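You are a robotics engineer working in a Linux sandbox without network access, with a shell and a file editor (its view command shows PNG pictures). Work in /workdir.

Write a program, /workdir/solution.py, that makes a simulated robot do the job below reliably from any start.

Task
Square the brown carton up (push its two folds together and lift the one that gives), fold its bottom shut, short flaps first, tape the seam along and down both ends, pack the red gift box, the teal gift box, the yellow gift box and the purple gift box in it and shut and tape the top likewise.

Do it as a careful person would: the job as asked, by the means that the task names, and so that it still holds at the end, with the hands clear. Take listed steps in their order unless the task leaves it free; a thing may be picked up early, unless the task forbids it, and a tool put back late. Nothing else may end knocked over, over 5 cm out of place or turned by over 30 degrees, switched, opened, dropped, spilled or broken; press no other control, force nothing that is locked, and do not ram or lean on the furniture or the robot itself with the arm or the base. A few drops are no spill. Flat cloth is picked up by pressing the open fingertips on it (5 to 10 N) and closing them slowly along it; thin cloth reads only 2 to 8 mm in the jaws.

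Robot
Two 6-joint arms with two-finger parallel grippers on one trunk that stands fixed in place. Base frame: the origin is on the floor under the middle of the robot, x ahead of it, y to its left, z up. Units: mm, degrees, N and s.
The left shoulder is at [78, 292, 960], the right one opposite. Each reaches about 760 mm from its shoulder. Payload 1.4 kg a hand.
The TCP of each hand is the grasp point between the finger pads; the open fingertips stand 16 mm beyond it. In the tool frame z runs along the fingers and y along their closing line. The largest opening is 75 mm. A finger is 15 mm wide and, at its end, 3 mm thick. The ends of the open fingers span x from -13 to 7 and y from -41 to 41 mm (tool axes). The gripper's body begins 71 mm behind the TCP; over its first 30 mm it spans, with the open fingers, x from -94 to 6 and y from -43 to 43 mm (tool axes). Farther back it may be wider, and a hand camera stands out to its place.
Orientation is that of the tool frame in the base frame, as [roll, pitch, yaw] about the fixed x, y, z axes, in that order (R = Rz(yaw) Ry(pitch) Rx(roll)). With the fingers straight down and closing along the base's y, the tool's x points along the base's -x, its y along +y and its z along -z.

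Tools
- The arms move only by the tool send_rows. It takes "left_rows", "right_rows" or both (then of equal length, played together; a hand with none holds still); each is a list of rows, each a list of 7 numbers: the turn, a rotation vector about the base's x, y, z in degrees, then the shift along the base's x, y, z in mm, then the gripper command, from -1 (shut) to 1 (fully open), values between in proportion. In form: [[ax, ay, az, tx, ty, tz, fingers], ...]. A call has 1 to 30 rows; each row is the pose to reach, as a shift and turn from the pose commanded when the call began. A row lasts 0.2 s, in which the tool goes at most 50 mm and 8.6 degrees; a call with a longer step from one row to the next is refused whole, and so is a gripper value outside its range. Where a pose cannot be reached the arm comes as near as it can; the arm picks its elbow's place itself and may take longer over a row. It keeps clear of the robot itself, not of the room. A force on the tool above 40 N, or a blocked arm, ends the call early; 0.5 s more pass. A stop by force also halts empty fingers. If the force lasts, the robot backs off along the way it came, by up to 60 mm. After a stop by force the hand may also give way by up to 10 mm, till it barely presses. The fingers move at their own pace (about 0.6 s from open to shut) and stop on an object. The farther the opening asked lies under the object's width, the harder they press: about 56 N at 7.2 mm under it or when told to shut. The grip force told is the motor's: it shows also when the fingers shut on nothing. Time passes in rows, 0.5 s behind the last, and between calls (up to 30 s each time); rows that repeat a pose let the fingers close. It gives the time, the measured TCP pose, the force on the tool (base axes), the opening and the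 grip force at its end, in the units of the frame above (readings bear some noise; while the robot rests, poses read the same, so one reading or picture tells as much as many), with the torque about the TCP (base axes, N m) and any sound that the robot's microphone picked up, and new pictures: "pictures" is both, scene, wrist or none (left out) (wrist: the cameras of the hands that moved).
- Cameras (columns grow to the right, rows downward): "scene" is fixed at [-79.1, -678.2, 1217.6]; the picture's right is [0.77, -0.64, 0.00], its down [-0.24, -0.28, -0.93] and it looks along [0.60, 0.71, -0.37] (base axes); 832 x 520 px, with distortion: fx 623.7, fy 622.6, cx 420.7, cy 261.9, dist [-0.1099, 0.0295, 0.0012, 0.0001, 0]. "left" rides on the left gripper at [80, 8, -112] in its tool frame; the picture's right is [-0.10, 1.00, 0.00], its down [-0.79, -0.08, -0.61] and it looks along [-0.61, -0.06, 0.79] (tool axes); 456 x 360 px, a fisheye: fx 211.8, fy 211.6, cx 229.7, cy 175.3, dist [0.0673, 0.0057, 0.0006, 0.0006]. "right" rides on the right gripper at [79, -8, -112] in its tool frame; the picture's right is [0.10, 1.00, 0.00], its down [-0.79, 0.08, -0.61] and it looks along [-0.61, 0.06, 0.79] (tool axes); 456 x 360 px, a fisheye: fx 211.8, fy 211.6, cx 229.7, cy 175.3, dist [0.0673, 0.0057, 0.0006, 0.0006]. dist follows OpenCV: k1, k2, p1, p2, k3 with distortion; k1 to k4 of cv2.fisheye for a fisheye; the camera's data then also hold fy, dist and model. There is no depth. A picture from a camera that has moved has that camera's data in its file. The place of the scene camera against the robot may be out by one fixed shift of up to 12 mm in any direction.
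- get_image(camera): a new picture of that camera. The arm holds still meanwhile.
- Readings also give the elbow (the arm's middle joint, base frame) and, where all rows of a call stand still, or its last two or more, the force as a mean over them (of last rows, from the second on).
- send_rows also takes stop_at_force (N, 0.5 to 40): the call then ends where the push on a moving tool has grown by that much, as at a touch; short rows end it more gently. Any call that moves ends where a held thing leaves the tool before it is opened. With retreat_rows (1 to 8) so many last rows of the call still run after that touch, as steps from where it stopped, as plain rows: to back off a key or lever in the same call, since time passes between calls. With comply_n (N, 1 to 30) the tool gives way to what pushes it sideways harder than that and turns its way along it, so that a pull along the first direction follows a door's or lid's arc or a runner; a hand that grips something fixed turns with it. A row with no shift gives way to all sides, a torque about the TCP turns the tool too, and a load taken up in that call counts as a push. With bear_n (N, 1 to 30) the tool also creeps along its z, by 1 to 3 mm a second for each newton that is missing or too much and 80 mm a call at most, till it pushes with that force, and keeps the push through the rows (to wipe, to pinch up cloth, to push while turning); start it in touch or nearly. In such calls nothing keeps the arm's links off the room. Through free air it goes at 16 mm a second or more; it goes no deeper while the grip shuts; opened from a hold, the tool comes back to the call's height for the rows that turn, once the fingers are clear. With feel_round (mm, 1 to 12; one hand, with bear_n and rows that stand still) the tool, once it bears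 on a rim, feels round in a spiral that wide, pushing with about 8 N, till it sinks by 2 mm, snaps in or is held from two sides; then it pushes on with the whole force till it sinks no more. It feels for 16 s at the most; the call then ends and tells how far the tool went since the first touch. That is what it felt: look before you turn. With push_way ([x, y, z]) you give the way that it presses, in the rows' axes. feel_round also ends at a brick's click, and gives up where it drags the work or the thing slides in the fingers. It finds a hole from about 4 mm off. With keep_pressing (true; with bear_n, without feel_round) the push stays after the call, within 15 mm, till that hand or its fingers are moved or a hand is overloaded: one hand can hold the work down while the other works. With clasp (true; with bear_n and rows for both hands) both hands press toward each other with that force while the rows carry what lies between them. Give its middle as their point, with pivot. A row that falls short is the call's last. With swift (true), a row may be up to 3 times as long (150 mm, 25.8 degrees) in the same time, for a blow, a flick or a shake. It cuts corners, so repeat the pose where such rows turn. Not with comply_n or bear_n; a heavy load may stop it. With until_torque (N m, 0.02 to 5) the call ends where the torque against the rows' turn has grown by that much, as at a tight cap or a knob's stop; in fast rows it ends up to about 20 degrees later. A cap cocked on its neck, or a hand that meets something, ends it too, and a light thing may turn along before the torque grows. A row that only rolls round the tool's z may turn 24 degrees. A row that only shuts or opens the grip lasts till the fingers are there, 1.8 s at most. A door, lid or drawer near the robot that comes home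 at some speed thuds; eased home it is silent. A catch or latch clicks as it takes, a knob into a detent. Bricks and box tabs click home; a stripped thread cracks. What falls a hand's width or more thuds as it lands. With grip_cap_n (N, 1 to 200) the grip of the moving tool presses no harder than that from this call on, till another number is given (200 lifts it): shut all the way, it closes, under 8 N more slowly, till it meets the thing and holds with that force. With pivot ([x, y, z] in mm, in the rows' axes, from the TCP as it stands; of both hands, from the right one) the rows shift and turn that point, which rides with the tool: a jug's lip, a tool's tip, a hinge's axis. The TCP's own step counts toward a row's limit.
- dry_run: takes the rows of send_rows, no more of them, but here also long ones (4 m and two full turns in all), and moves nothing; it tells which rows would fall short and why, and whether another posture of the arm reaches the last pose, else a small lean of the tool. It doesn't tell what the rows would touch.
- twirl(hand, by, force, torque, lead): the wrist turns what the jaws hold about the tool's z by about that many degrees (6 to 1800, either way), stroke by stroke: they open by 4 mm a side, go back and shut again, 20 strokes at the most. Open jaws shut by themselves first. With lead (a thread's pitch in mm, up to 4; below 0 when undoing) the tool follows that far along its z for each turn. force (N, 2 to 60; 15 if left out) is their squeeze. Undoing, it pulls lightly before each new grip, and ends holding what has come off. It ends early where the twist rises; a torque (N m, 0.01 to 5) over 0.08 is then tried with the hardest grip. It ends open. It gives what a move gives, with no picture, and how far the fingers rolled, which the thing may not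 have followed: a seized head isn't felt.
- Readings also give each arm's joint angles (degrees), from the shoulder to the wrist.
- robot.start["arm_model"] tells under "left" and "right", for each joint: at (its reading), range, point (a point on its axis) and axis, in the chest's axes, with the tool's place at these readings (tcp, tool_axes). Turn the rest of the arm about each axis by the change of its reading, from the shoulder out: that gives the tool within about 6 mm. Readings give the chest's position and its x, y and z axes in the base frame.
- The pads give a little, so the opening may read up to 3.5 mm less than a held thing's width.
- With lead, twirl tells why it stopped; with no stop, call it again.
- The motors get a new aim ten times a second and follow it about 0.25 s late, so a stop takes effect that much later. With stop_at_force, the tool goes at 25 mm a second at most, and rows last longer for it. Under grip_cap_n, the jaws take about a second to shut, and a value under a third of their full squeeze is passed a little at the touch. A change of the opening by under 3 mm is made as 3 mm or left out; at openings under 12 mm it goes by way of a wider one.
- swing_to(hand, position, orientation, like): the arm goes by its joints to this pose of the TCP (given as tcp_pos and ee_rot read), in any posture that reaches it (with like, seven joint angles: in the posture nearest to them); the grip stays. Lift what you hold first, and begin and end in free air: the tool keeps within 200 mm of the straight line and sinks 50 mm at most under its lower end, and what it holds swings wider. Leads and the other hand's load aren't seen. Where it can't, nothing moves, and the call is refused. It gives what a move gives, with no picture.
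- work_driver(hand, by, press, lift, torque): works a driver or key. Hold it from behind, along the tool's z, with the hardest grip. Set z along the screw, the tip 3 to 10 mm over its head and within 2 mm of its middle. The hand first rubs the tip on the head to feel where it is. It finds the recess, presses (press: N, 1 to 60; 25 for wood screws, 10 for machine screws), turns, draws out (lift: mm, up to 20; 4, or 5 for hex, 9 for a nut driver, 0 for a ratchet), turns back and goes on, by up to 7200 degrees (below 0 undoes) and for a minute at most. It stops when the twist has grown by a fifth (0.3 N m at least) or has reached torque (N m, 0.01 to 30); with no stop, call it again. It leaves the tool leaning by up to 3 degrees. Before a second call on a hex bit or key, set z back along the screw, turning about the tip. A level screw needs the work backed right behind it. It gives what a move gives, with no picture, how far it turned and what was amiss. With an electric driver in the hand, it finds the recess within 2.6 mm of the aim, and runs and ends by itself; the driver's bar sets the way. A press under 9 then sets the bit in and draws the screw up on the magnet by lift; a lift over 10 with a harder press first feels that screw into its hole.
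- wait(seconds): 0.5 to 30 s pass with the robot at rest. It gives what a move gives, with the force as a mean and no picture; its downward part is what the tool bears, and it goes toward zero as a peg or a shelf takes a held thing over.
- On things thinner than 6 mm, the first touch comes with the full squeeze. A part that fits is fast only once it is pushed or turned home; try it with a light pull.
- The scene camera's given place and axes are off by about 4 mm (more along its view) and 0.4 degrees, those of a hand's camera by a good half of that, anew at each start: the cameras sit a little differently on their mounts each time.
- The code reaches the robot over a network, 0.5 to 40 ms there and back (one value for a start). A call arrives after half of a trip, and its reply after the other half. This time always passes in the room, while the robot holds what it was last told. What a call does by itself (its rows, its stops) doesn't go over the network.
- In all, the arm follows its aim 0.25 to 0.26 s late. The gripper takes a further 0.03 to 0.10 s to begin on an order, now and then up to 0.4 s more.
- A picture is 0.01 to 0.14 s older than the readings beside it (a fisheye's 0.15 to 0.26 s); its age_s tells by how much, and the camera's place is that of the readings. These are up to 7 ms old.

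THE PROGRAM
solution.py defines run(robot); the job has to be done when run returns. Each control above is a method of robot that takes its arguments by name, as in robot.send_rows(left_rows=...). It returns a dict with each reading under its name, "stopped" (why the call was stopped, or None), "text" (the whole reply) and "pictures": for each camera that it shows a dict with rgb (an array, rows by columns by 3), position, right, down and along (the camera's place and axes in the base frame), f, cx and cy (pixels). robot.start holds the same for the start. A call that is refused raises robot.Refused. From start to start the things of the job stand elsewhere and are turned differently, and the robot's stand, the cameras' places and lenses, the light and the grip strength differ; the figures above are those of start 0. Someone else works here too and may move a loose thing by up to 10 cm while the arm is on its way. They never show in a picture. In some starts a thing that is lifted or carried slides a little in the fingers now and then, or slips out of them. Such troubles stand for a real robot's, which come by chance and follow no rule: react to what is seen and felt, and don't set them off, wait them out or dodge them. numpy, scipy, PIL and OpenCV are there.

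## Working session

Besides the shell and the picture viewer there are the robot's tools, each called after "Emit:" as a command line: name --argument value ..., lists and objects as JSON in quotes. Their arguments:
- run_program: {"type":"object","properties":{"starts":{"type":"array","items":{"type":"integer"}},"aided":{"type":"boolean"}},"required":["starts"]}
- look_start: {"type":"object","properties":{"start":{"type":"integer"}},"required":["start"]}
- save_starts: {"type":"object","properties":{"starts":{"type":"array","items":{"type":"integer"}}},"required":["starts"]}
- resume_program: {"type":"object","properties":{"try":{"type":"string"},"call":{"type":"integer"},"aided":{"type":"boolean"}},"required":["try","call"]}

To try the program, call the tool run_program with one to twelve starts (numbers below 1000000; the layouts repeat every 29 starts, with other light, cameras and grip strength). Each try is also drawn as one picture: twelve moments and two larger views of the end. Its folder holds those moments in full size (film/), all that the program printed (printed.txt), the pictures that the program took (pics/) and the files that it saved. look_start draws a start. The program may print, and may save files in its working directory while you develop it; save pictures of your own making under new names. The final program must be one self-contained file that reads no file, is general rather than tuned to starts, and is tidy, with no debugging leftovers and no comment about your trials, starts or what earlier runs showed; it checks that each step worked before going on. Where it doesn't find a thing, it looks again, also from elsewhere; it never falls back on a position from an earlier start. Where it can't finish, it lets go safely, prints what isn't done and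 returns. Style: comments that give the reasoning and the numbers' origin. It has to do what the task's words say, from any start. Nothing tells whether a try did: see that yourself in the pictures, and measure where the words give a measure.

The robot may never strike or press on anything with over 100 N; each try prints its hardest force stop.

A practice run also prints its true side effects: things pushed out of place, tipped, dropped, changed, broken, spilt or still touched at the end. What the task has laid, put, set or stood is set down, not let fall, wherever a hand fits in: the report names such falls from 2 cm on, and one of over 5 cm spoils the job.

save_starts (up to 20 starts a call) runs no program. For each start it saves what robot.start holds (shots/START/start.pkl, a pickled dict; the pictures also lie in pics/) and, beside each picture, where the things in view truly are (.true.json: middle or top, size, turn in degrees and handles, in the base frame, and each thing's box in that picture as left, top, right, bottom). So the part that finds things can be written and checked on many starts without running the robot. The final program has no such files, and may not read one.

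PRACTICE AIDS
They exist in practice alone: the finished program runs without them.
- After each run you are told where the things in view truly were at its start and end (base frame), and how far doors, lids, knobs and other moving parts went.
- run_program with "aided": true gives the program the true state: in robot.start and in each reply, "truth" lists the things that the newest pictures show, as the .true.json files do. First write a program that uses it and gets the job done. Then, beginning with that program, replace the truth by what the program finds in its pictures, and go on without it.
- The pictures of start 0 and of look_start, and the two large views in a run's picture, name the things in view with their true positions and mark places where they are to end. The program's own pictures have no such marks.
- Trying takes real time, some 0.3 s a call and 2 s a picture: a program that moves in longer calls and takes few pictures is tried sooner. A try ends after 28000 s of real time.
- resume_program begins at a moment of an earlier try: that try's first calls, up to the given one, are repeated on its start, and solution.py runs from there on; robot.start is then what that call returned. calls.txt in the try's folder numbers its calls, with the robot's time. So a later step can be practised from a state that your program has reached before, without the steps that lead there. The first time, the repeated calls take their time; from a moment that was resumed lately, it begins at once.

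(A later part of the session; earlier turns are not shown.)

```bash
cd /workdir; cat src/f_steps.py | sed -n 420,740p
```

```text
        self.maybe = [box, goal]
        arms.grip({"right": way(0)}, *ON_FLAP)
        self.eyes.peek()  # DEV
        for start, end in ((0, 30), (30, free), (free, 90)):
            arms.go({"right": [way(t) for t in np.linspace(start, end, 6)[1:]]}, pace=14)
            self.eyes.peek()  # DEV
        done = way(90)._replace(at=between(way(90).at, flap_frame(goal, 1, u, 0)[0], 0.6), opening=44)
        arms.go({"right": done}, dwell=3)
        arms.relax()
        arms.go({"right": done._replace(at=done.at + 55 * Z)})
        self.box = goal

    def pull_square(self):
        """Pinch both long flaps and pull the corners past square, since the creases spring back."""
        arms, box = self.arms, self.box
        goal = self.berth.but(corner=90)
        widest = 135 if box.corner < 85 else 100  # 135 is as far as the creases go; square already, it is only moved
        state = lambda f, corner: box.but(centre=between(box.centre, goal.centre, f), U=yawed(between(box.yaw, goal.yaw, f))[:, 0], corner=corner)

        def ranking(h, u):
            sign, stops = -SIDE[h], []
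            for b, up, opening in ((box, 0, 36), (box, 48, 36), (state(1, widest), 0, 4), (goal, 0, 30), (goal, 45, 30)):
                p, F = flap_frame(b, sign, u, 0)
                stops.append(Stop(p + up * Z, b.axes @ box.axes.T, self.around() + b.blocks((1, LONG, sign)), [b.panel(LONG, sign, 0)], opening))
            return arms[h].rank(stops, lambda G: (G[..., 2] @ box.U) ** 2 * 4 + (70 - abs(u)) / 15, flap_frame(box, sign, u, 0)[1] @ PINCHES, ZERO, want=10)

        chosen, along = choose_both(**{h: merged({s * u: ranking(h, s * u) for u in (40, 55, 70)}) for h, s in SIDE.items()})

        def ways(b, up=0, opening=None, pull=0):
            frames = {h: flap_frame(b, -SIDE[h], along[h], 0) for h in SIDE}
            line = unit(frames["right"][0] - frames["left"][0])
            return {h: Way(p + up * Z, b.axes @ box.axes.T @ chosen[h], opening, SIDE[h] * pull * line, ZERO) for h, (p, _) in frames.items()}

        self.approach(**ways(box, 48, 40))
        arms.settle(ways(box, 44))
        arms.go(ways(box), pace=10, learn=0.5)
        self.maybe = [box, goal]
        arms.grip(ways(box), *ON_FLAP)
        self.eyes.peek()  # DEV
        corners = np.linspace(box.corner, widest, 9)
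        arms.go(together([ways(state(min(k / 4, 1), c), pull=min(k, 3)) for k, c in enumerate(corners)]), pace=12)
        self.eyes.peek()  # DEV
        arms.go(ways(state(1, widest), pull=6))
        arms.wait(10)
        self.eyes.peek()  # DEV
        arms.go(together([ways(state(1, c)) for c in np.linspace(widest, 90, 5)]), pace=15, learn=0.7)
        arms.go(ways(goal))
        self.eyes.peek()  # DEV
        arms.go(ways(goal, opening=30), dwell=3)
        arms.relax()
        arms.go(ways(goal, 48))
        self.box = goal

    # -------- folding

    def fold_short(self, folds):
        """Push both short flaps in with the fingertips, to {hand: angle}.

        Pushed from both ends at once, the light carton stays where it is. Without a bottom it would
        fold flat between two points, so the left hand is open and holds its wall's direction."""
        arms, box = self.arms, self.box
        opening = {"left": 0 if box.sealed else 66, "right": 0}
        among = {"left": ORIENTATIONS if box.sealed else np.array([frame(box.U * cosd(p) - Z * sind(p), -Z) for p in range(36, 70, 2)]), "right": ORIENTATIONS}
        variants = {"left": [(0, 0)], "right": [(n, tilt) for n in (-12, 0) for tilt in (0, 14, 28)]}  # (n, the hand's first tilt)

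        def place(h, variant, share, out):
            """The left hand steepens as its flap dips; the right one, which starts at the end of its reach, rights itself."""
            n, tilt = variants[h][int(variant)]
            hinge, outward, normal = box.flap(SHORT, SIDE[h], share * folds[h])
            T = turn(box.N * max(share * folds[h] - 100, 0) / 2 if h == "left" else box.U * tilt * (1 - share))
            return hinge + PUSH_AT * outward + out * normal + n * box.N, T, normal

        def ranking(h, variant):
            s, stops = SIDE[h], []
            for share, out in ((0, 36), (0.3, 4), (0.55, 30), (0.7, 4), (1.02, 4)):
                stops.append(Stop(*place(h, variant, share, out)[:2], self.around() + box.blocks((1, SHORT, -1), (1, SHORT, 1)), [box.panel(SHORT, s, share * folds[h])]))
            slant = -Z - s * box.U * (1.1 if h == "left" else 0.3)
            return arms[h].rank(stops, lambda G: angle(G[..., 2], slant) ** 2 / 200 + np.abs(variants[h][variant]).sum() / 8,
                                among[h], opening=opening[h], keep=500, want=14)

        chosen, variant = choose_both(**{h: merged({k: ranking(h, k) for k in range(len(variants[h]))}) for h in SIDE})

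        def ways(share, out=4, effort=dict.fromkeys(SIDE, 0)):
            places = {h: place(h, variant[h], share, out) for h in SIDE}
            return {h: Way(p, T @ chosen[h], opening[h], -normal * effort[h] * min(share * 8, 1)) for h, (p, T, normal) in places.items()}

        def reached(h):
            hinge, outward, normal = box.flap(SHORT, SIDE[h], 70)
            return (74 + heading((arms.at(h) - hinge) @ np.array([outward, -normal]).T)) / folds[h]

        # The aim is never far ahead of the flaps: else the tips would slide down to the hinges.
        self.approach(**ways(0, 36))
        self.maybe = [box.but(flaps=(left, right, 0, 0)) for left in (0, 50) for right in (0, 50)]
        arms.go(ways(0, 24), learn=0.8)
        aim, done, effort = 0, 0, dict.fromkeys(SIDE, CREASE / PUSH_AT)
        while done < 0.975:
            last, aim = aim, min(max(done + 0.18, aim), 1)
            arms.go(together([ways(f, effort=effort) for f in np.linspace(last, aim, 3)]), pace=11, learn=0.6,
                    free={h: place(h, variant[h], aim, 0)[2] for h in SIDE}, slack=22)
            effort = {h: effort[h] + np.clip(0.1 * folds[h] * (aim - reached(h)), -1, 1.5) for h in SIDE}
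            done = min(map(reached, SIDE))
            note('short', aim, [reached(h) * folds[h] for h in SIDE], list(effort.values()))  # DEV
            self.eyes.peek()  # DEV
            if max(effort.values()) > 13:
                raise Trouble("a short flap is stuck")
        arms.wait(9)  # a crease keeps more of its bend when it is held
        arms.relax()
        arms.go(together([ways(share, out) for share, out in ((0.8, 4), (0.6, 10), (0.45, 36))]))
        self.box = box.but(flaps=(*[SPRUNG * folds[h] + 2 for h in SIDE], 0, 0))

    def pinching_end(self, sign):
        """Chooses the left hand's pinch on a long flap's end; returns a function for its ways, and how far it can fold."""
        box, first = self.box, self.box.flaps[SIDES.index((LONG, sign))]
        plate = Block(PLATE.centre, PLATE.axes, 2 * PLATE.half - 30)  # dry_run lets the wrist come nearer to it than to the other arm
        beside = [b for b in self.around() if b is not PLATE] + [plate, box.panel(LONG, -sign, box.flaps[SIDES.index((LONG, -sign))])]
        others = beside + box.blocks((1, LONG, sign))
        place = lambda fold, out: flap_frame(box, sign, END_AT[0] - out, fold, END_AT[1] + 0.45 * out)  # aslant: the camera hangs low over the plate

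        def ranking(most):
            moments = (first, 55, 40), (first, 0, 40), (25, 0, 4), (SPRUNG * most, 0, 26), (SPRUNG * most, 45, 26), (most - 12, 0, 4), (most, 0, 4)
            stops = [Stop(*place(fold, out), beside if fold > 55 else others, others, opening) for fold, out, opening in moments]
            return self.arms["left"].rank(stops, lambda G: (G[..., 2, 2] + 0.3) ** 2 * 20 + (FOLDED[0] - most) / 2, END_PINCHES, ZERO, want=12)

        best = merged({most: ranking(most) for most in FOLDED})
        note('end', sign, best.cost[0], best.room[0], best.variant[0], np.degrees(np.arcsin(-best.R[0][2, 2])))  # DEV
        if best.room[0] < -3:
            raise Trouble("the left hand finds no room at the flap's end")

        def way(fold=first, out=0, opening=None, press=0):
            p, F = place(fold, out)
            return Way(p, F @ best.R[0], opening, -press * Z, ZERO)

        return way, best.variant[0]

    def roll_in(self, sign, way, most, midway=None):
        """Pinch a long flap's left end and roll it in; midway() is called when it keeps the short flaps down.

        A push on the flap would slide the light carton: so the hand bends the crease by turning,
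        and presses only down, which keeps the carton from tipping."""
        arms, box, k = self.arms, self.box, SIDES.index((LONG, sign))
        folded = lambda fold: box.but(flaps=(90, 90, *box.flaps[2:k], fold, *box.flaps[k + 1:]))
        arms.settle({"left": way(out=40)})
        arms.go({"left": way()}, pace=10, learn=0.6)
        self.maybe += [box, folded(25)]
        arms.grip({"left": way()}, ON_FLAP[0], 200)
        for folds in (box.flaps[k], 20, LOCKING), np.linspace(LOCKING, most, 5):
            arms.go({"left": [way(max(fold, box.flaps[k]), press=5) for fold in folds]}, pace=8)
            self.eyes.peek()  # DEV
            if norm(arms.at("left") - arms.way["left"].at) > 20:
                raise Trouble("a long flap is stuck")
            midway = midway and midway()
        arms.wait(9)
        arms.go({"left": [way(fold) for fold in np.linspace(most, SPRUNG * most, 4)]}, pace=10)
        arms.go({"left": way(SPRUNG * most, opening=26)}, dwell=3)
        arms.go({"left": way(SPRUNG * most, out=45)})
        self.box = folded(SPRUNG * most)

    def fold_long(self, sign):
        way, most = self.pinching_end(sign)
        self.travel(right=ASIDE["right"])
        self.approach(left=way(out=55, opening=40))
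        self.roll_in(sign, way, most)

    def fold_bottom_short(self):
        """Bent in by 145 degrees, the short flaps spring back to level."""
        self.fold_short({"left": 145, "right": 145})

    def fold_top(self):
        """The gifts stop the left flap just past level, so the right hand holds it down until the far flap is over it."""
        if self.box.flaps[0] < 45 or self.box.flaps[1] < 75:
            self.fold_short({"left": 97, "right": 145})
        arms, box, (pinch, most) = self.arms, self.box, self.pinching_end(1)
        passing = arms.along("left", [pinch(0, opening=40), pinch(LOCKING, opening=4)])
        others, swept = self.around() + box.blocks((1, SHORT, -1)), [box.panel(LONG, 1, LOCKING * f) for f in (0.4, 0.7, 1)]

        def place(n, fold, out):
            hinge, outward, normal = box.flap(SHORT, -1, fold)
            return hinge + PUSH_AT * outward + out * normal + n * box.N, normal

        def ranking(n):
            stops = [Stop(place(n, fold, out)[0], blocks=others + swept * (fold > 90), near=[box.panel(SHORT, -1, fold)]) for fold, out in ((55, 30), (55, 4), (99, 4), (99, 45))]
            return arms["right"].rank(stops, lambda G: angle(G[..., 2], -Z) ** 2 / 200, other=passing, want=18)

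        best = merged({n: ranking(n) for n in (-24, -12, 0)})
        note('hold', best.cost[0], best.room[0], best.variant[0], (box.axes.T @ best.R[0]).T[[0, 2]].round(2).tolist())  # DEV

        def hold(fold, out=2, effort=0):
            p, normal = place(best.variant[0], fold, out)
            return Way(p, best.R[0], 0, -effort * normal)

        def let_off():
            arms.relax("right")
            arms.go({"right": [hold(90), hold(90, 90)]})
            arms.travel({"right": ASIDE["right"]}, self.around() + [box.hull(FLAP)])

        self.maybe += [box]
        self.approach(right=hold(box.flaps[0], 30), left=pinch(out=55, opening=40))
        arms.go({"right": hold(box.flaps[0], 18)}, learn=0.8)
        arms.go({"right": [hold(between(box.flaps[0], 94, f), effort=5 * f) for f in (0, 0.3, 0.6, 1)]}, pace=8, learn=0.6, free={"right": Z})
        self.eyes.peek()  # DEV
        if box.local(arms.at("right"))[2] > 12:
            raise Trouble("a short flap is stuck")
        self.roll_in(1, pinch, most, let_off)

    # -------- taping

    def grip_gun(self, grip):
        """Returns the gun's place."""
        arms, way = self.arms, on_gun(self.eyes.places["gun"], grip)
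        self.travel(right=way._replace(at=way.at + 75 * Z, opening=52), left=ASIDE["left"])
        way = on_gun(self.eyes.close_look("right", "gun", self.box), grip)
        arms.settle({"right": way._replace(at=way.at + 45 * Z)})
        place = self.eyes.close_look("right", "gun", self.box)
        way, self.home = on_gun(place, grip), self.home or place
        arms.settle({"right": way}, pace=12)
        arms.grip({"right": way}, *ON_HANDLE)
        return place

    def leave_gun(self, place, grip):
        arms, way = self.arms, on_gun(place, grip)
        arms.held["right"], self.eyes.places["gun"] = NOTHING, place
        self.carried.pop("right", None)
        arms.go({"right": way._replace(at=way.at - 3 * Z)}, pace=4)
        arms.go({"right": way._replace(opening=52)}, dwell=3)
        arms.relax()
        arms.go({"right": way._replace(at=way.at + 70 * Z)})

    def slide_gun(self, goal):
        """Slide and turn the lying gun on its board. A grip that rolls it is a last resort, at the end of the arm's reach."""
        path = lambda start: [Place(between(start.foot, goal.foot, f), between(start.yaw, goal.yaw, f)) for f in np.linspace(0, 1, 7)]
        margin = lambda grip: min(self.gun_margin(place, gun_grip(*grip)) for place in path(self.eyes.places["gun"]))
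        grip = gun_grip(*min(product((-1, 1), range(0, 33, 8), (0, -7, 7, -14, 14)), key=lambda g: shortfall(margin(g), 12) + 8 * abs(g[2])))
        note('slide', grip[0], grip[1][:, 2], min(self.gun_margin(place, grip) for place in path(self.eyes.places["gun"])))  # DEV
        self.arms.go({"right": [on_gun(place, grip)._replace(force=2.5 * Z) for place in path(self.grip_gun(grip))]}, pace=9)
        self.leave_gun(goal, grip)

    def return_gun(self):
        if self.home and "gun" in self.eyes.places:
            self.slide_gun(self.home)

    def gun_margin(self, place, grip=WORKING_GRIP):
        """How far from its limits the arm is, on the gun and over it."""
        way = on_gun(place, grip)
        return min(self.arms.solve("right", way._replace(at=way.at + z * Z))[1] for z in (0, 75))

    def gun_station(self):
        """Where the gun must lie for the working grip, which the last joint can't turn to as the gun is found."""
        gun = self.home or self.eyes.places["gun"]
        options = [(back, Place(gun.foot - back * yawed(gun.yaw)[:, 0], yaw)) for back in range(0, 141, 20) for yaw in range(10, 81, 3)]
        return min(options, key=lambda o: shortfall(self.gun_margin(o[1]), 9) + o[0] / 20 + o[1].yaw / 10)[1]

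    def hold_gun(self, place, grip):
        p, R = grip
        self.arms.held["right"] = Held(self.arms.width("right"), np.c_[(GUN_BALLS[:, :3] - p) @ R, GUN_BALLS[:, 3]], (GUN_CENTRE - p) @ R, GUN_WEIGHT)
        self.carried["right"] = "gun", place, grip

    def gun_has_slid(self):
        """Whether the roller is farther from its place in the working grip than the picture may err; if so, the new grip is noted."""
        grip = self.eyes.gun_in_hand(WORKING_GRIP)
        slid = grip is not None and norm(grip[0] @ grip[1] - WORKING_GRIP[0] @ WORKING_GRIP[1]) > 14
        note('roller', grip and grip[0] @ grip[1] - WORKING_GRIP[0] @ WORKING_GRIP[1])  # DEV
        if slid:
            self.hold_gun(self.carried["right"][1], grip)
        return slid

    def take_gun(self):
        if self.gun_margin(self.eyes.places["gun"]) < 3:
            self.slide_gun(self.gun_station())
            self.look()
        way = on_gun(self.grip_gun(WORKING_GRIP), WORKING_GRIP)
        self.hold_gun(self.eyes.places.pop("gun"), WORKING_GRIP)
        self.arms.go({"right": [way._replace(at=way.at + z * Z) for z in (15, 75)]}, pace=10)

    def put_gun(self):
        self.gun_has_slid()
        arms, (_, place, grip) = self.arms, self.carried["right"]
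        way = on_gun(place, grip)
        self.travel(pace=26, right=way._replace(at=way.at + 75 * Z))
        arms.go({"right": way._replace(at=way.at + 25 * Z)}, learn=0.8)
        arms.go({"right": way._replace(at=way.at + 8 * Z)}, pace=8, learn=0.8)
        arms.go({"right": way}, pace=4)
        self.leave_gun(place, grip)

    def gun(self, u, a, tilt, force=ZERO):
        """The gun with its roller on the seam's line, its handle leaning by `tilt` to the left."""
        U, (grip_at, grip) = self.box.U, WORKING_GRIP
        axes = np.array([U * sind(tilt) - Z * cosd(tilt), Z * sind(tilt) + U * cosd(tilt), -self.box.N]).T
        return Way(self.box.point(u, 0, a), axes @ grip, None, force, -grip_at @ grip)

    def far_lean(self):
        """The gun's tilt on the left wall: under 45 degrees the blade cuts, and too far over the hand meets the robot's plate."""
        room = lambda tilt: clearance(self.arms.body("right", self.arms.solve("right", self.gun(-ON_WALL - 5, -52, tilt))[0]), ROOM)
        return max([tilt for tilt in range(52, 63, 2) if room(tilt) > 0] + [52])

    def line_up(self):
        """The gun may have turned in the fingers, and beside the seam it lays no tape."""
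        arms, (grip_at, grip) = self.arms, WORKING_GRIP
        p, R = arms.pose("right")
        axes = R @ grip.T
        offset = self.eyes.band_offset(p - axes @ grip_at, axes, self.box)
        if abs(offset) > 12:
            raise Trouble("the gun has slid in the fingers")
        arms.nudge["right"] = arms.nudge["right"] + 0.8 * offset * axes[:, 2]

    def follow(self, sign):
        """The roller on an end wall shows how far the carton has slid."""
        slid = self.box.local(self.arms.at("right"))[0] - sign * ON_WALL
        note('slid', slid)  # DEV
        self.box = self.box.but(centre=self.box.centre + self.box.U * slid)

    def tape_on(self):
        """Roll the gun up the right wall and along the seam; returns the sounds from the seam."""
        arms, U, gun = self.arms, self.box.U, self.gun

        # The left hand's two fingertips hold the two long flaps down, and the carton against the
        # roller. The steeper the hand, the harder it can press and the better its pads grip.
        def hold(a, opening, force=ZERO, pitch=None):
            return Way(self.box.point(-50, 0, a), frame(U * cosd(pitch or steepest) - Z * sind(pitch or steepest), -U), opening, force)

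        steepest = max([p for p in range(40, 86, 3) if all(arms.solve("left", hold(a, 0, pitch=p))[1] > 9 for a in (0, 75))] + [40])
        note('holder', steepest)  # DEV
```

```bash
cd /workdir; cat src/f_steps.py | sed -n 740,1021p
```

```text
        note('holder', steepest)  # DEV
        self.travel(pace=26, right=gun(ON_WALL + 40, -20, -3))
        if self.gun_has_slid():
            raise Trouble("the gun has slid in the fingers")
        self.approach(left=hold(75, 75))
        self.line_up()
        self.maybe = [self.box, self.box.but(flaps=(90,) * 4)]
        arms.settle({"left": hold(58, 75), "right": gun(ON_WALL + 18, -40, -3)})
        arms.go({"left": [hold(38, 70, -4 * Z), hold(24, 58, -9 * Z), hold(10, 50, -11 * Z)]}, pace=8, learn=0.5, free={"left": Z}, slack=26)
        pressing, both = hold(6, 50, -17 * Z), {"left": Z, "right": U}
        arms.go({"left": pressing, "right": gun(ON_WALL, -40, -3, -U)}, pace=6, learn=0.6, free=both, slack=26)
        self.eyes.peek()  # DEV
        self.tied = True
        arms.listen()
        arms.go({"left": pressing._replace(force=pressing.force + 2.5 * U), "right": gun(ON_WALL, -40, -3, -6.5 * U)}, pace=6, learn=0.6, free=both, slack=26)
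        arms.go({"right": gun(ON_WALL, -18, -3, 1.5 * Z - 6.5 * U)}, pace=6, learn=0.4, free={"right": U})
        self.eyes.peek()  # DEV
        self.follow(1)
        if "rip" not in arms.listen():
            self.tied = False
            raise Trouble("the tape doesn't stick")
        arms.go({"right": [gun(ON_WALL, -2, -3, 1.5 * Z - 6 * U), gun(ON_WALL - 4, ON_TOP + 2, 0, Z - 1.5 * U), gun(ON_WALL - 26, ON_TOP + 3, 0, -U)]}, pace=6)
        arms.go({"right": [gun(ON_WALL - 28, ON_TOP, 0, -U - 7 * Z), gun(70, ON_TOP, 0, -U - 9 * Z)]}, pace=7, learn=0.6, free={"right": Z})
        arms.go({"right": gun(45, ON_TOP, 0, -U - 9 * Z)}, pace=7, learn=0.6, free={"right": Z})
        self.eyes.peek()  # DEV

        # The tape holds the flaps now. The left hand makes way, and presses beside the seam.
        lean = self.far_lean()
        along = [gun(u, ON_TOP, tilt, -U - 7 * Z) for u, tilt in ((5, 12), (-35, 26), (-65, 40), (-90, lean - 4))]
        down = [gun(-ON_WALL - 10, -10, lean), gun(-ON_WALL, -50, lean, 6 * U), gun(-ON_WALL - 8, -50, 24, 3 * U), gun(-ON_WALL - 25, -45, 40)]
        stops = [Stop(self.box.point(*PRESS_AT, a), blocks=self.around(), near=[self.box.hull()], force=-push * Z) for a, push in ((6, 13), (45, 0))]
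        best = arms["left"].rank(stops, lambda G: (angle(G[..., 2], -Z) - 40) ** 2 / 300, ORIENTATIONS[ORIENTATIONS[:, 2, 0] < 0],
                                 other=arms.along("right", along + down), want=15, keep=1500)
        note('press', best.cost[0], best.room[0], (self.box.axes.T @ best.R[0]).T[[0, 2]].round(2).tolist())  # DEV
        press = lambda a, force=ZERO: Way(self.box.point(*PRESS_AT, a), best.R[0], 0, force)
        arms.relax("left")
        arms.go({"left": [pressing._replace(at=arms.at("left"), force=ZERO), hold(60, 50)]})
        self.travel(left=press(50))
        arms.go({"left": press(20)}, learn=0.8)
        arms.go({"left": [press(6, -2 * Z), press(6, -15 * Z)]}, pace=9)
        self.eyes.peek()  # DEV
        for way in along:
            arms.go({"right": way}, pace=8, learn=0.6, free={"right": Z}, slack=22)
        return arms.listen()

    def tape_off(self):
        """Roll down the left wall; returns the sounds of that."""
        arms, U, gun, pressing, lean = self.arms, self.box.U, self.gun, self.arms.way["left"], self.far_lean()
        arms.nudge["right"] = arms.nudge["right"] + Z * (arms.way["right"].at - arms.at("right"))[2]  # the roller is known to be on the top
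        arms.go({"right": [gun(-105, ON_TOP, lean, -U - 5 * Z), gun(-ON_WALL, ON_TOP - 6, lean, -U - Z), gun(-ON_WALL - 10, -10, lean, -Z)]}, pace=6)
        self.eyes.peek()  # DEV
        arms.go({"right": gun(-ON_WALL, -12, lean, 2.5 * U - Z)}, pace=6, learn=0.6, free={"right": U})  # higher, it would roll back over the corner
        self.follow(-1)
        arms.listen()
        arms.go({"left": pressing._replace(force=pressing.force - 2.5 * U), "right": gun(-ON_WALL, -14, lean, 6 * U - Z)}, pace=6, learn=0.5, free={"left": Z, "right": U}, slack=26)
        self.eyes.peek()  # DEV
        for a in (-32, -50):
            arms.go({"right": gun(-ON_WALL, a, lean, 6 * U - Z)}, pace=6, learn=0.5, free={"right": U})
            self.eyes.peek()  # DEV
        return arms.listen()

    def cut(self):
        """At the foot of the left wall, the gun is raised till its blade cuts the tape."""
        arms, gun, left = self.arms, self.gun, self.arms.way["left"]._replace(force=ZERO)
        for out, a, tilt, push in ((3, -50, 36, 4), (8, -50, 24, 3), (8, -62, 24, 3), (14, -66, 12, 2)):
            arms.go({"right": gun(-ON_WALL - out, a, tilt, push * self.box.U)}, pace=9)
            if "snap" in arms.listen():
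                break
        else:
            raise Trouble("the tape isn't cut")
        self.tied = False
        arms.relax()
        arms.go({"left": [left, left._replace(at=left.at + 14 * Z)], "right": [gun(-ON_WALL - 25, -45, 40), gun(-ON_WALL - 40, -30, 45)]})
        self.box = self.box.but(flaps=(90,) * 4)
        self.travel(pace=26, left=ASIDE["left"], right=gun(ON_WALL, 80, 0))

    def tape(self):
        """Tape that is laid rips off the roll: the seam counts as taped if each stretch was heard, and it doesn't look bare."""
        self.take_gun()
        sounds = self.tape_on(), self.tape_off()
        self.cut()
        self.put_gun()
        self.look()
        note('sounds', [s.count('rip') for s in sounds])  # DEV
        if all("rip" in heard for heard in sounds) and min(self.box.flaps) > 75 and not self.eyes.seam_is_bare(self.box):
            self.strips += 1

    # -------- turning over

    def clasp(self, state, stages):
        """The shut fingertips clasp the carton by its end walls and take it through the stages.

        state(t) gives the point between the fingertips, the hands' turn, and the carton."""
        arms, first, last = self.arms, stages[0], stages[-1]

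        def ranking(h):
            s, stops = SIDE[h], []
            for t, out in ((first, 30), *((t, 3) for t in stages), (last, 30)):
                axle, T, carton = state(t)
                stops.append(Stop(axle + s * carton.U * (113.5 + out), T, self.around() + carton.blocks()))
            return arms[h].rank(stops, lambda G: (angle(G[..., 2], -s * self.box.U) - 45) ** 2 / 100, want=12)

        chosen, _ = choose_both(**{h: ranking(h) for h in SIDE})

        def ways(t, out=3, push=4.5, up=0):
            axle, T, carton = state(t)
            return {h: Way(axle + s * carton.U * (113.5 + out) + up * Z, T @ chosen[h], 0, -s * carton.U * push) for h, s in SIDE.items()}

        self.approach(**ways(first, 40, 0, 15))
        arms.settle(ways(first, 20, 0))
        arms.go(ways(first, push=1), pace=5, learn=0.5, free={h: self.box.U for h in SIDE})
        arms.go(ways(first), pace=4, dwell=2)
        self.eyes.peek()  # DEV
        for a, b in zip(stages, stages[1:]):
            arms.go(together([ways(t) for t in np.linspace(a, b, 6)[1:]]), pace=9)
            self.eyes.peek()  # DEV
        arms.relax()
        arms.go(together([ways(last, push=0), ways(last, 30, 0)]), pace=8)

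    def move_back(self):
        """Slide the standing carton to its place. Clasped near the robot's side, it is in reach even if it has turned away."""
        box = self.box

        def state(f):
            spin = yawed(f * (self.berth.yaw - box.yaw))
            carton = box.but(centre=between(box.centre, self.berth.centre, f), U=spin @ box.U)
            return carton.point(0, -50, -30), spin, carton

        self.moves += 1
        self.clasp(state, (0, 0.5, 1))
        self.box = state(1)[2]

    def tip_over(self):
        """Lay the carton on its far wall, so that its open end faces the robot.

        It is clasped nearer to the robot than its weight: then the weight turns it the same way as
        the hands do. Past `turned` it pivots on its far edge."""
        box, yaw, turned = self.box, -76.0, 55
        ahead = yawed(yaw)[:, 1]
        goal = Carton.lying(*(self.spot(227 + 30, 180, yaw, (455, -150)) + 37 * ahead[:2]), yaw, sealed=True)
        half, tall = 78.5, HALF_HEIGHT[LONG] + FLAP

        def state(t):
            f = ease(t / turned)
            spin = yawed(f * (yaw - box.yaw))
            U = spin @ box.U
            edge = between(box.centre + half * box.N - tall * Z, goal.centre + tall * goal.A - half * Z, f)
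            axes = turn(-U * t) @ spin @ box.axes
            centre = edge + axes @ [0, -half, tall] + Z * np.interp(t, (0, 15, turned - 8, turned + 12, 90), (0, 8, 12, 0, -3))
            return centre + axes @ [0, -40, 13], turn(-U * min(t, turned)) @ spin, box.but(centre=centre, U=U, A=axes[:, 2])

        self.maybe = [box, goal, Carton.standing(*goal.centre[:2], yaw, sealed=True)]
        self.clasp(state, (0, 28, turned, 90))
        self.box = goal

    # -------- packing

    def beside(self, name):
        """Everything but this gift."""
        return ROOM + self.eyes.blocks(name) + self.box.blocks()

    def pick(self, h, name, grip):
        arms, eyes = self.arms, self.eyes
        self.travel(**{h: on_gift(gift_pose(eyes.places[name], 70), grip, 75), OTHER[h]: ASIDE[OTHER[h]]})
        arms.settle({h: on_gift(gift_pose(eyes.close_look(h, name, self.box), 42), grip)})
        gift = eyes.close_look(h, name, self.box)
        arms.settle({h: on_gift(gift_pose(gift), grip)}, pace=12)
        arms.grip({h: on_gift(gift_pose(gift), grip)}, *ON_GIFT)
        arms.held[h] = Held(arms.width(h), np.c_[(GIFT_BALLS[:, :3] - GIFT_GRIP * Z) @ grip, GIFT_BALLS[:, 3]])
        self.carried[h] = name, eyes.places.pop(name), grip
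        arms.go({h: [on_gift(gift_pose(gift, up), grip) for up in (12, OVER_GIFTS)]})

    def release(self, h, way, opening):
        """Aimed a little low, the gift is sure to stand when the jaws open."""
        arms = self.arms
        arms.go({h: way._replace(at=way.at - 3 * Z)}, pace=5)
        arms.held[h] = NOTHING
        del self.carried[h]
        arms.go({h: arms.way[h]._replace(opening=opening)}, dwell=3)

    def set_down(self, h, goal, grip):
        arms, name = self.arms, self.carried[h][0]
        self.travel(pace=30, **{h: on_gift(gift_pose(goal, OVER_GIFTS), grip)})
        arms.go({h: on_gift(gift_pose(goal, 18), grip)}, learn=0.85)
        self.release(h, on_gift(gift_pose(goal), grip), 75)
        self.eyes.places[name] = goal
        arms.go({h: on_gift(gift_pose(goal, 60), grip)})

    def hand_over(self, name, hands, leans):
        """The best way for one of these hands to stand a gift where the right hand can take it at one of the leans.

        Returns (cost, hand, the gift's place, its new place, grip)."""
        arms, eyes, gift, blocks = self.arms, self.eyes, self.eyes.places[name], self.beside(name)
        x, y = (v.ravel() for v in np.meshgrid(np.arange(eyes.edge + 36, 620, 14.0), np.arange(-380, 220, 14.0)))
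        feet, board = np.c_[x, y, np.full_like(x, TABLE)], eyes.boards["gift"]
        on_board = np.abs((feet - board.centre) @ board.axes)[:, :2].max(1) < board.half[0] - 30
        feet[on_board, 2] = ON_BOARD
        room = clearance(dots(feet + 5 * Z)[:, None], [b for b in eyes.blocks(name) if b is not board] + [self.box.hull()])
        feet = feet[(room > 52) & (on_board | (clearance(dots(feet + 5 * Z)[:, None], [board]) > 44))]
        turns = lambda lean: yawed(np.arange(0, 360, 15)) @ DOWN @ about(1, -lean)

        def costs(h, lean):
            """For each foot and each turn of the hand."""
            (q, low), (_, high) = (arms[h].inverse(feet[:, None] + (GIFT_GRIP + up) * Z, turns(lean)) for up in (0, OVER_GIFTS))
            cost = shortfall(np.minimum(low, high), 14) / 4
            near = cost < 40
            cost[near] += shortfall(clearance(arms[h].body(q[near], 75)[:, TIPS:], blocks), 14) / 4
            return cost + 1000 * ~near

        # The gift is square, so the second hand may take it a quarter turn or more from the first.
        then = np.tile(np.min([costs("right", lean) for lean in leans], 0).reshape(-1, 4, 6).min(1), 4) + norm(feet - gift.foot)[:, None] / 100
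        options = [(np.inf,)]
        # A gift on its side is taken aslant by one of its ends, and comes upright as the hand leans the other way.
        for h, end in product(hands, (0, 180) if gift.tipped else (0,)):
            start = gift._replace(yaw=gift.yaw + end)
            grips = gift_grips(arms[h], [gift_pose(start, up) for up in (0, OVER_GIFTS)], blocks, leans=ASLANT if gift.tipped else LEANS[::2])
            for lean, k in zip(*np.unique(grips.variant, return_index=True)):
                if grips.cost[k] < 60:
                    total = grips.cost[k] + costs(h, lean) + then
                    i, j = np.unravel_index(total.argmin(), total.shape)
                    options.append((total[i, j], h, start, Place(feet[i], heading(turns(lean)[j] @ grips.R[k][0])), grips.R[k]))
        best = min(options, key=lambda o: o[0])
        note('transfer', *best[:2], *[g.foot for g in best[3:4]], *[angle(g[:, 2], -Z) for g in best[4:]])  # DEV
        return best

    def pack(self, name):
        """Only the right hand reaches into the carton. A gift that it can't take as it must hold it there is first stood elsewhere."""
        arms, gift, slot = self.arms, self.eyes.places[name], SLOTS[len(self.filled)]
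        path = slot_path(self.box, slot)
        packed = [Block(self.box.point(u, n, -54), self.box.axes, GIFT) for u, n, _ in self.filled.values()]
        into = gift_grips(arms["right"], path, self.beside(name) + packed, 66)
        pick = gift_grips(arms["right"], [gift_pose(gift, up) for up in (0, OVER_GIFTS)], self.beside(name))
        total = into.cost[:, None] - into.cost[0] + pick.cost + 1e6 * (gift.tipped + (into.variant[:, None] != pick.variant))
        i, j = np.unravel_index(total.argmin(), total.shape)
        note('pack', name, into.cost[0], into.variant[0], total[i, j], into.variant[i], into.room[i], pick.room[j])  # DEV
        if total[i, j] > 12:
            cost, *move = self.hand_over(name, SIDE, into.variant[:1])
            if min(cost, total[i, j]) > 35:  # then the left hand brings it just into the right hand's reach
                cost, *move = min((cost, *move), self.hand_over(name, ["left"], (24, 36, 48)), key=lambda o: o[0])
            if min(cost, total[i, j]) > 90:
                raise Trouble(f"the {name} gift box can't be brought to the carton")
            if cost + 12 < total[i, j]:
                h, self.eyes.places[name], goal, grip = move
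                self.pick(h, name, grip)
                return self.set_down(h, goal, grip)
        grip = into.R[i]
        self.pick("right", name, pick.R[j])
        ways = [on_gift(pose, grip) for pose in path]
        self.approach(pace=30, right=ways[0])
        arms.settle({"right": ways[0]})
        self.eyes.peek("right")  # DEV
        arms.go({"right": ways[1:3]}, learn=0.85)
        arms.go({"right": ways[3]}, pace=10, learn=0.6)
        self.eyes.peek("right")  # DEV
        arms.go({"right": ways[4]._replace(at=ways[4].at + 6 * Z)}, pace=10, learn=0.6)
        self.release("right", ways[4], 66)
        self.filled[name] = slot
        arms.go({"right": [ways[3], ways[1]]})
        self.eyes.peek("right")  # DEV
        if self.eyes.slot_is_empty("right", name, path[4][0] + GIFT[2] * Z, self.box):
            del self.filled[name]
            self.eyes.places[name] = Place(np.array([*self.box.centre[:2], TABLE]), 0)
            self.eyes.missing.add(name)


def run(robot):
    job, tries = Job(robot), Counter()
    try:
        job.box = job.eyes.survey()
        while steps := job.to_do():
            what, how = steps[0]
            tries[what] += 1
            if tries[what] > TRIES:
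                raise Trouble(f"{TRIES} tries to {what} have failed")
            print(what)
            job.attempt(how)
        print("Done.")
    except (Trouble, robot.Refused) as trouble:
        print("Giving up:", trouble)
        if job.box:
            job.give_up()
        print("Not done:", "; ".join(what for what, _ in job.to_do()) if job.box else "the whole job")
```

```bash
cd /workdir; cat src/b_motion.py
```

```text
# ---------------------------------------------------------------- moving the arms

# Where a hand is to be: its tool point `point` at `at`, turned as R, with the jaws `opening` mm
# apart (None: as they are), pushing with `force`.
Way = namedtuple("Way", "at R opening force point", defaults=(None, ZERO, TIP))
# What a hand holds: its width in the jaws, and, in the tool frame, its balls and its weight's centre.
Held = namedtuple("Held", "width balls centre weight", defaults=(ZERO, 0.0))
NOTHING = Held(0, np.zeros((0, 4)))
PLATE = Block((50, 0, 865), np.eye(3), (250, 870, 90))  # it carries the arms
ROOM = [Block((700, 0, TABLE - 100), np.eye(3), (1000, 3000, 200)), PLATE,
        Block((400, 530, 1000), np.eye(3), (2000, 200, 2000))]  # the room's left wall
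MAX_LAG = (84, 16.5)  # a hand that trails its aim by over 100 mm or 20 degrees counts as blocked


def together(moments):
    """[{hand: way}, ...] -> {hand: [way, ...]}"""
    return {h: [m[h] for m in moments] for h in moments[0]}


class Arms:
    """Moves the hands in true coordinates.

    The joints are springs, so a push is made by aiming each joint beyond its place by torque over
    stiffness. What friction and sag leave over is learnt from the readings as the move goes on."""

    def __init__(self, robot):
        self.robot, self.reply = robot, robot.start
        self.model = {h: Arm(h, tilt=-1.2) for h in SIDE}
        self.nudge = {h: ZERO for h in SIDE}  # true place minus the model's, from a close look in this posture
        self.opening = {h: self.reply[h + "_opening"] for h in SIDE}
        self.heard = ""
        self.sent, self.way, self.learnt, self.held = {}, {}, {}, dict.fromkeys(SIDE, NOTHING)
        for h in SIDE:
            self.take_stock(h)

    def __getitem__(self, h):
        return self.model[h]

    def reading(self, h):
        R = Rotation.from_euler("xyz", self.reply[h + "_ee_rot"], degrees=True).as_matrix()
        return TOLD[h].inverse(np.array(self.reply[h + "_tcp_pos"]), R)[0]

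    def joints(self, h):
        read, way = self.reading(h), self.way[h]
        q = read + self[h].beyond(read, self.torque(h, read, way.point, way.force))
        q[0] -= 0.15 * np.tanh((self.sent[h][0] - read[0]) / 0.2)  # no weight takes up the first joint's play
        return q

    def pose(self, h):
        p, R = self[h].forward(self.joints(h))
        return p + self.nudge[h], R

    def at(self, h):
        p, R = self.pose(h)
        return p + R @ self.way[h].point

    def width(self, h):
        return self.reply[h + "_opening"]

    def body(self, h, q=None, opening=None):
        return self[h].body(self.joints(h) if q is None else q, self.width(h) if opening is None else opening, [self.held[h].balls])

    def along(self, h, ways):
        """The arm's bodies at all these ways, as one."""
        joints = [self.solve(h, way)[0] for way in ways]
        return np.concatenate([self[h].body(q, way.opening or self.opening[h], [self.held[h].balls], self[h].lag(q, way.point, way.force))
                               for q, way in zip(joints, ways)])

    def solve(self, h, way):
        return self[h].inverse(way.at - way.R @ way.point - self.nudge[h], way.R)

    def take_stock(self, h):
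        self.sent[h], self.learnt[h], self.way[h] = self.reading(h), np.zeros(6), Way(ZERO, DOWN)
        self.way[h] = Way(*self.pose(h), point=ZERO)

    def torque(self, h, q, point, force):
        held = self.held[h]
        return self[h].jacobian(q, point)[:, :3] @ force + self[h].jacobian(q, held.centre)[:, 2] * held.weight

    def push(self, h):
        """The force with which the tool point presses, from the joints' lag, weighted by their friction."""
        q, point = self.joints(h), self.way[h].point
        torque = np.radians(self.sent[h] - self.reading(h)) * STIFFNESS - self.torque(h, q, point, ZERO)
        return np.linalg.lstsq(self[h].jacobian(q, point)[:, :3] / STIFFNESS[:, None], torque / STIFFNESS, rcond=None)[0]

    def command(self, h, way):
        q, margin = self.solve(h, way)
        if margin < -8:
            raise Trouble(f"a place is out of the {h} hand's reach")
        torque = self.torque(h, q, way.point, way.force)
        lag = np.degrees(torque / STIFFNESS) + self.learnt[h]
        twist = np.radians(lag) @ self[h].jacobian(q, ZERO)
        lag /= max(1, norm(twist[:3]) * 1000 / MAX_LAG[0], np.degrees(norm(twist[3:])) / MAX_LAG[1])
        return np.clip(q - self[h].beyond(q, torque) + lag, LOW + 1, HIGH - 1)

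    def take(self, reply):
        self.reply = reply
        self.heard += str(reply.get("heard", ""))
        self.log()  # DEV

    def listen(self):
        """The sounds since this was last asked."""
        heard, self.heard = self.heard, ""
        return heard

    def lost(self, h):
        return self.width(h) < 0.6 * self.held[h].width - 1

    def play(self, tracks, **options):
        """Send {hand: rows of six joint angles and the opening}."""
        for first in range(0, max(map(len, tracks.values())), 30):
            rows = {}
            guard(self, tracks, first)  # DEV
            for h, track in tracks.items():
                part = track[first:first + 30]
                (p0, R0), (p, R) = TOLD[h].forward(self.sent[h]), TOLD[h].forward(part[:, :6])
                rows[h + "_rows"] = np.c_[rotvec(R @ R0.T), p - p0, np.clip(part[:, 6] / 37.5 - 1, -1, 1)].tolist()
                self.sent[h], self.opening[h] = part[-1, :6], part[-1, 6]
            self.take(self.robot.send_rows(**rows, pictures="none", **options))
            reason = self.reply["stopped"] or next((key for key in self.reply if "out of reach" in key), None)
            if reason:
                note('CUT', reason, self.reply.get(reason))  # DEV
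                self.regain()
                raise Trouble(f"a move was cut short: {reason}")
            if any(map(self.lost, SIDE)):
                raise Trouble("a thing has slipped out of the fingers")

    def regain(self):
        """Rows count from the robot's own aim, which a stop changes; swing_to sets it to a known one."""
        for h in SIDE:
            self.take_stock(h)
        for h in SIDE:
            p, R = TOLD[h].forward(self.sent[h])
            try:
                self.take(self.robot.swing_to(hand=h, position=p.tolist(), like=np.insert(self.sent[h], 2, 0).tolist(),
                                              orientation=Rotation.from_matrix(R).as_euler("xyz", degrees=True).tolist()))
            except self.robot.Refused:
                continue

    def rows_between(self, h, a, b, pace):
        (p0, R0), (p1, R1) = TOLD[h].forward(a), TOLD[h].forward(b)
        return int(max(norm(p1 - p0) / pace, norm(rotvec(R1 @ R0.T)) / min(pace / 2, 6.5), np.abs(b - a).max() / 9)) + 1

    def go(self, paths, pace=15, learn=0.0, free=None, slack=14, dwell=1, **options):
        """Straight moves through {hand: way or list of ways}, `pace` mm a row.

        Afterwards the share `learn` of the miss is added to later aims, except along free[hand],
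        the direction in which the thing touched sets the place. Friction alone leaves some 5 mm:
        a miss of over `slack` means that something is in the way."""
        paths = {h: [w] if isinstance(w, Way) else w for h, w in paths.items()}
        tracks = {h: [] for h in paths}
        last = {h: self.sent[h] for h in paths}
        for goals in zip(*paths.values()):
            goals = dict(zip(paths, goals))
            count = max(self.rows_between(h, last[h], self.command(h, w), pace) for h, w in goals.items())
            for h, b in goals.items():
                a = self.way[h]
                a = a._replace(at=a.at + a.R @ (b.point - a.point), point=b.point)
                jump, spin = last[h] - self.command(h, a), rotvec(b.R @ a.R.T)
                if b.opening is not None:
                    self.opening[h] = b.opening
                for f in np.arange(1, count + 1) / count:
                    way = b._replace(at=a.at + f * (b.at - a.at), R=turn(f * spin) @ a.R, force=a.force + f * (b.force - a.force))
                    last[h] = self.command(h, way) + (1 - f) * jump
                    tracks[h].append([*last[h], self.opening[h]])
                self.way[h] = b
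        self.play({h: np.array(t + t[-1:] * dwell) for h, t in tracks.items()}, **options)
        for h in paths if learn else ():
            way, normal = self.way[h], (free or {}).get(h, ZERO)
            miss = way.at - self.at(h)
            miss = miss - normal * (miss @ normal)
            ahead = unit(way.force + 1e-9) * min(0, miss @ unit(way.force + 1e-9)) * way.force.any()  # what is pushed gave way early
            missed(h, norm(miss - ahead), slack)  # DEV
            if norm(miss - ahead) > slack:
                raise Trouble(f"something is in the {h} hand's way")
            miss = np.r_[miss / 1000, np.radians(rotvec(way.R @ self.pose(h)[1].T))]
            step = np.linalg.solve(self[h].jacobian(self.joints(h), way.point).T, miss)
            self.learnt[h] = np.clip(self.learnt[h] + learn * np.degrees(step), -9, 9)

    def settle(self, paths, within=2.0, **options):
        """Go, and correct until the hands are where they should be."""
        for _ in range(3):
            self.go(paths, learn=0.85, **options)
            paths = {h: self.way[h] for h in paths}
            if max(norm(w.at - self.at(h)) for h, w in paths.items()) < within:
                break

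    def grip(self, ways, widths, force):
        """Shut the jaws, and make sure that what they have is as thick as it should be."""
        self.go({h: w._replace(opening=0) for h, w in ways.items()}, dwell=9, grip_cap_n=force)
        note('grip', [self.width(h) for h in ways])  # DEV
        if not all(widths[0] < self.width(h) < widths[1] for h in ways):
            raise Trouble("a grip has missed")

    def back_off(self, h, blocks, most):
        """Draw a hand away from what it touches, by the way that leaves it the most room."""
        way, other = self.way[h], self.body(OTHER[h])

        def room(goal):
            q, margins = zip(*(self.solve(h, way._replace(at=between(way.at, goal, f))) for f in (0.3, 0.6, 1)))
            balls = self.body(h, np.array(q))
            return clearance(balls, blocks).sum() - shortfall(gap(balls, other), 30).sum() / 5 - 10 * shortfall(min(margins), 2)

        directions = [unit(between(Z, aside, f) + 1e-6) for aside in (-way.R[:, 2], -SIDE[h] * Y) for f in (0, 0.5, 1)]
        self.go({h: way._replace(at=max((way.at + d * most * f for f in (0.2, 0.6, 1) for d in directions), key=room))}, pace=10)

    def rise(self, blocks):
        """Lift both hands together till they are clear of the blocks: straight up, or by the shoulder where the arm can't do that."""
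        paths = {h: [self.way[h]] for h in SIDE}
        for _ in range(8):
            joints = {h: self.solve(h, path[-1])[0] for h, path in paths.items()}
            if min(clearance(self.body(h, q), blocks) for h, q in joints.items()) > 15:
                break
            for h, path in paths.items():
                way = path[-1]._replace(at=path[-1].at + 22 * Z)
                p, R = self[h].forward(joints[h] - [0, 3, 0, 0, 0, 0])
                path.append(way if self.solve(h, way)[1] > 4 else Way(p + self.nudge[h], R, point=ZERO))
        self.go(paths, pace=12)

    def relax(self, *hands):
        for h in hands or SIDE:
            self.learnt[h] = np.zeros(6)

    def wait(self, seconds):
        self.take(self.robot.wait(seconds=seconds))

    def route(self, h, a, b, opening, blocks, other):
        """A path in joint space by two random via points: (cost, least room, its joints)."""
        rng, f = np.random.default_rng(0), np.linspace(0, 1, 9)[1:, None]

        def judge(vias):
            knots = np.concatenate([np.broadcast_to(a, vias[:, :1].shape), vias, np.broadcast_to(b, vias[:, :1].shape)], 1)
            q = (knots[:, :-1, None] + f * np.diff(knots, axis=1)[:, :, None]).reshape(len(vias), -1, 6)
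            balls = self.body(h, q, opening)
            room = np.minimum(clearance(balls, blocks), gap(balls, other) - 10)
            stride = np.abs(np.diff(knots, axis=1) * [1, 1, 1, 0.6, 0.6, 0.5]).max(-1)
            cost = ((shortfall(room, 30) / 60 + shortfall(room, 8) + 1) * np.repeat(stride + 3, 8, 1)).sum(1)
            k = cost.argmin()
            return cost[k], room[k].min(), vias[k], knots[k], room[k]

        straight = a + np.outer([1 / 3, 2 / 3], b - a)
        raised = [np.array([a, b]) + [0, -lift, 0, 0, 0, 0] for lift in (6, 12, 20, 30)]
        best = judge(straight[None])
        if best[1] < 25:
            best = judge(np.clip([straight, *raised], LOW + 4, HIGH - 4))
            for spread in (16, 12, 8, 6, 4, 25, 12, 6):
                if spread == 25 and best[1] > 8:
                    break
                noise = rng.normal(0, spread, (40, 2, 6)) * (np.arange(40) > 0)[:, None, None]
                best = judge(np.clip(best[2] + noise, LOW + 4, HIGH - 4))
        return best[0], best[1] - min(max(best[4][-1], 0), self.room(h, a, opening, blocks, other), 6), best[3]

    def room(self, h, q, opening, blocks, other):
        balls = self.body(h, q, opening)
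        return min(clearance(balls, blocks), gap(balls, other) - 10)

    def travel(self, goals, blocks, pace=42):
        """Free moves to {hand: way} that keep clear of the blocks and of the other arm."""
        self.relax(*goals)
        self.nudge.update(dict.fromkeys(goals, ZERO))
        start = {h: self.joints(h) for h in SIDE}
        end = {h: np.clip(self.solve(h, w)[0], LOW + 2, HIGH - 2) for h, w in goals.items()}
        wide = {h: self.width(h) if w.opening is None else w.opening for h, w in goals.items()}
        plans = []
        for order in {tuple(goals), tuple(goals)[::-1]} if len(goals) > 1 else [tuple(goals)]:
            now, plan = dict(start), {}
            for h in order:
                plan[h] = self.route(h, start[h], end[h], wide[h], blocks, self.body(OTHER[h], now[OTHER[h]]))
                now[h] = end[h]
            plans.append(plan)
        plan = min(plans, key=lambda p: (sum(r[0] for r in p.values()), tuple(p)))
        note('travel', {h: (round(r[0]), round(r[1])) for h, r in plan.items()})  # DEV
        if min(r[1] for r in plan.values()) < -4:
            raise Trouble("no free way for the hands")
        tracks = {}
        for h, (_, _, knots) in plan.items():
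            self.way[h] = goals[h]
            knots = [self.sent[h]] + [self.command(h, Way(*self[h].forward(q), point=ZERO)) for q in (*knots[1:3], end[h])]
            legs = [np.linspace(a, b, self.rows_along(h, a, b, pace) + 1)[1:] for a, b in zip(knots, knots[1:])]
            opening = self.opening[h] if goals[h].opening is None else goals[h].opening
            tracks[h] = np.vstack(knots[:1] * (3 if opening < self.opening[h] - 5 else 0) + legs + [knots[-1]])  # jaws shut before they set off
            tracks[h] = np.c_[tracks[h], np.full(len(tracks[h]), opening)]
        if len(tracks) == 2:  # both at once where that keeps them apart too
            count = max(map(len, tracks.values()))
            both = {h: t[np.minimum(np.arange(count), len(t) - 1)] for h, t in tracks.items()}
            apart = gap(*(self.body(h, t[:, :6] + self[h].offset.value, wide[h]) for h, t in both.items()))
            if apart.min() > min(40, apart[0] - 1, apart[-1] - 1):
                return self.play(both)
        for h, track in tracks.items():
            self.play({h: track})

    def rows_along(self, h, a, b, pace):
        p, R = TOLD[h].forward(np.linspace(a, b, 9))
        spin = norm(rotvec(R[1:] @ np.swapaxes(R[:-1], 1, 2))).max()
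        return int(8 * max(norm(np.diff(p, axis=0)).max() / pace, spin / min(pace / 4, 8))) + 1
```

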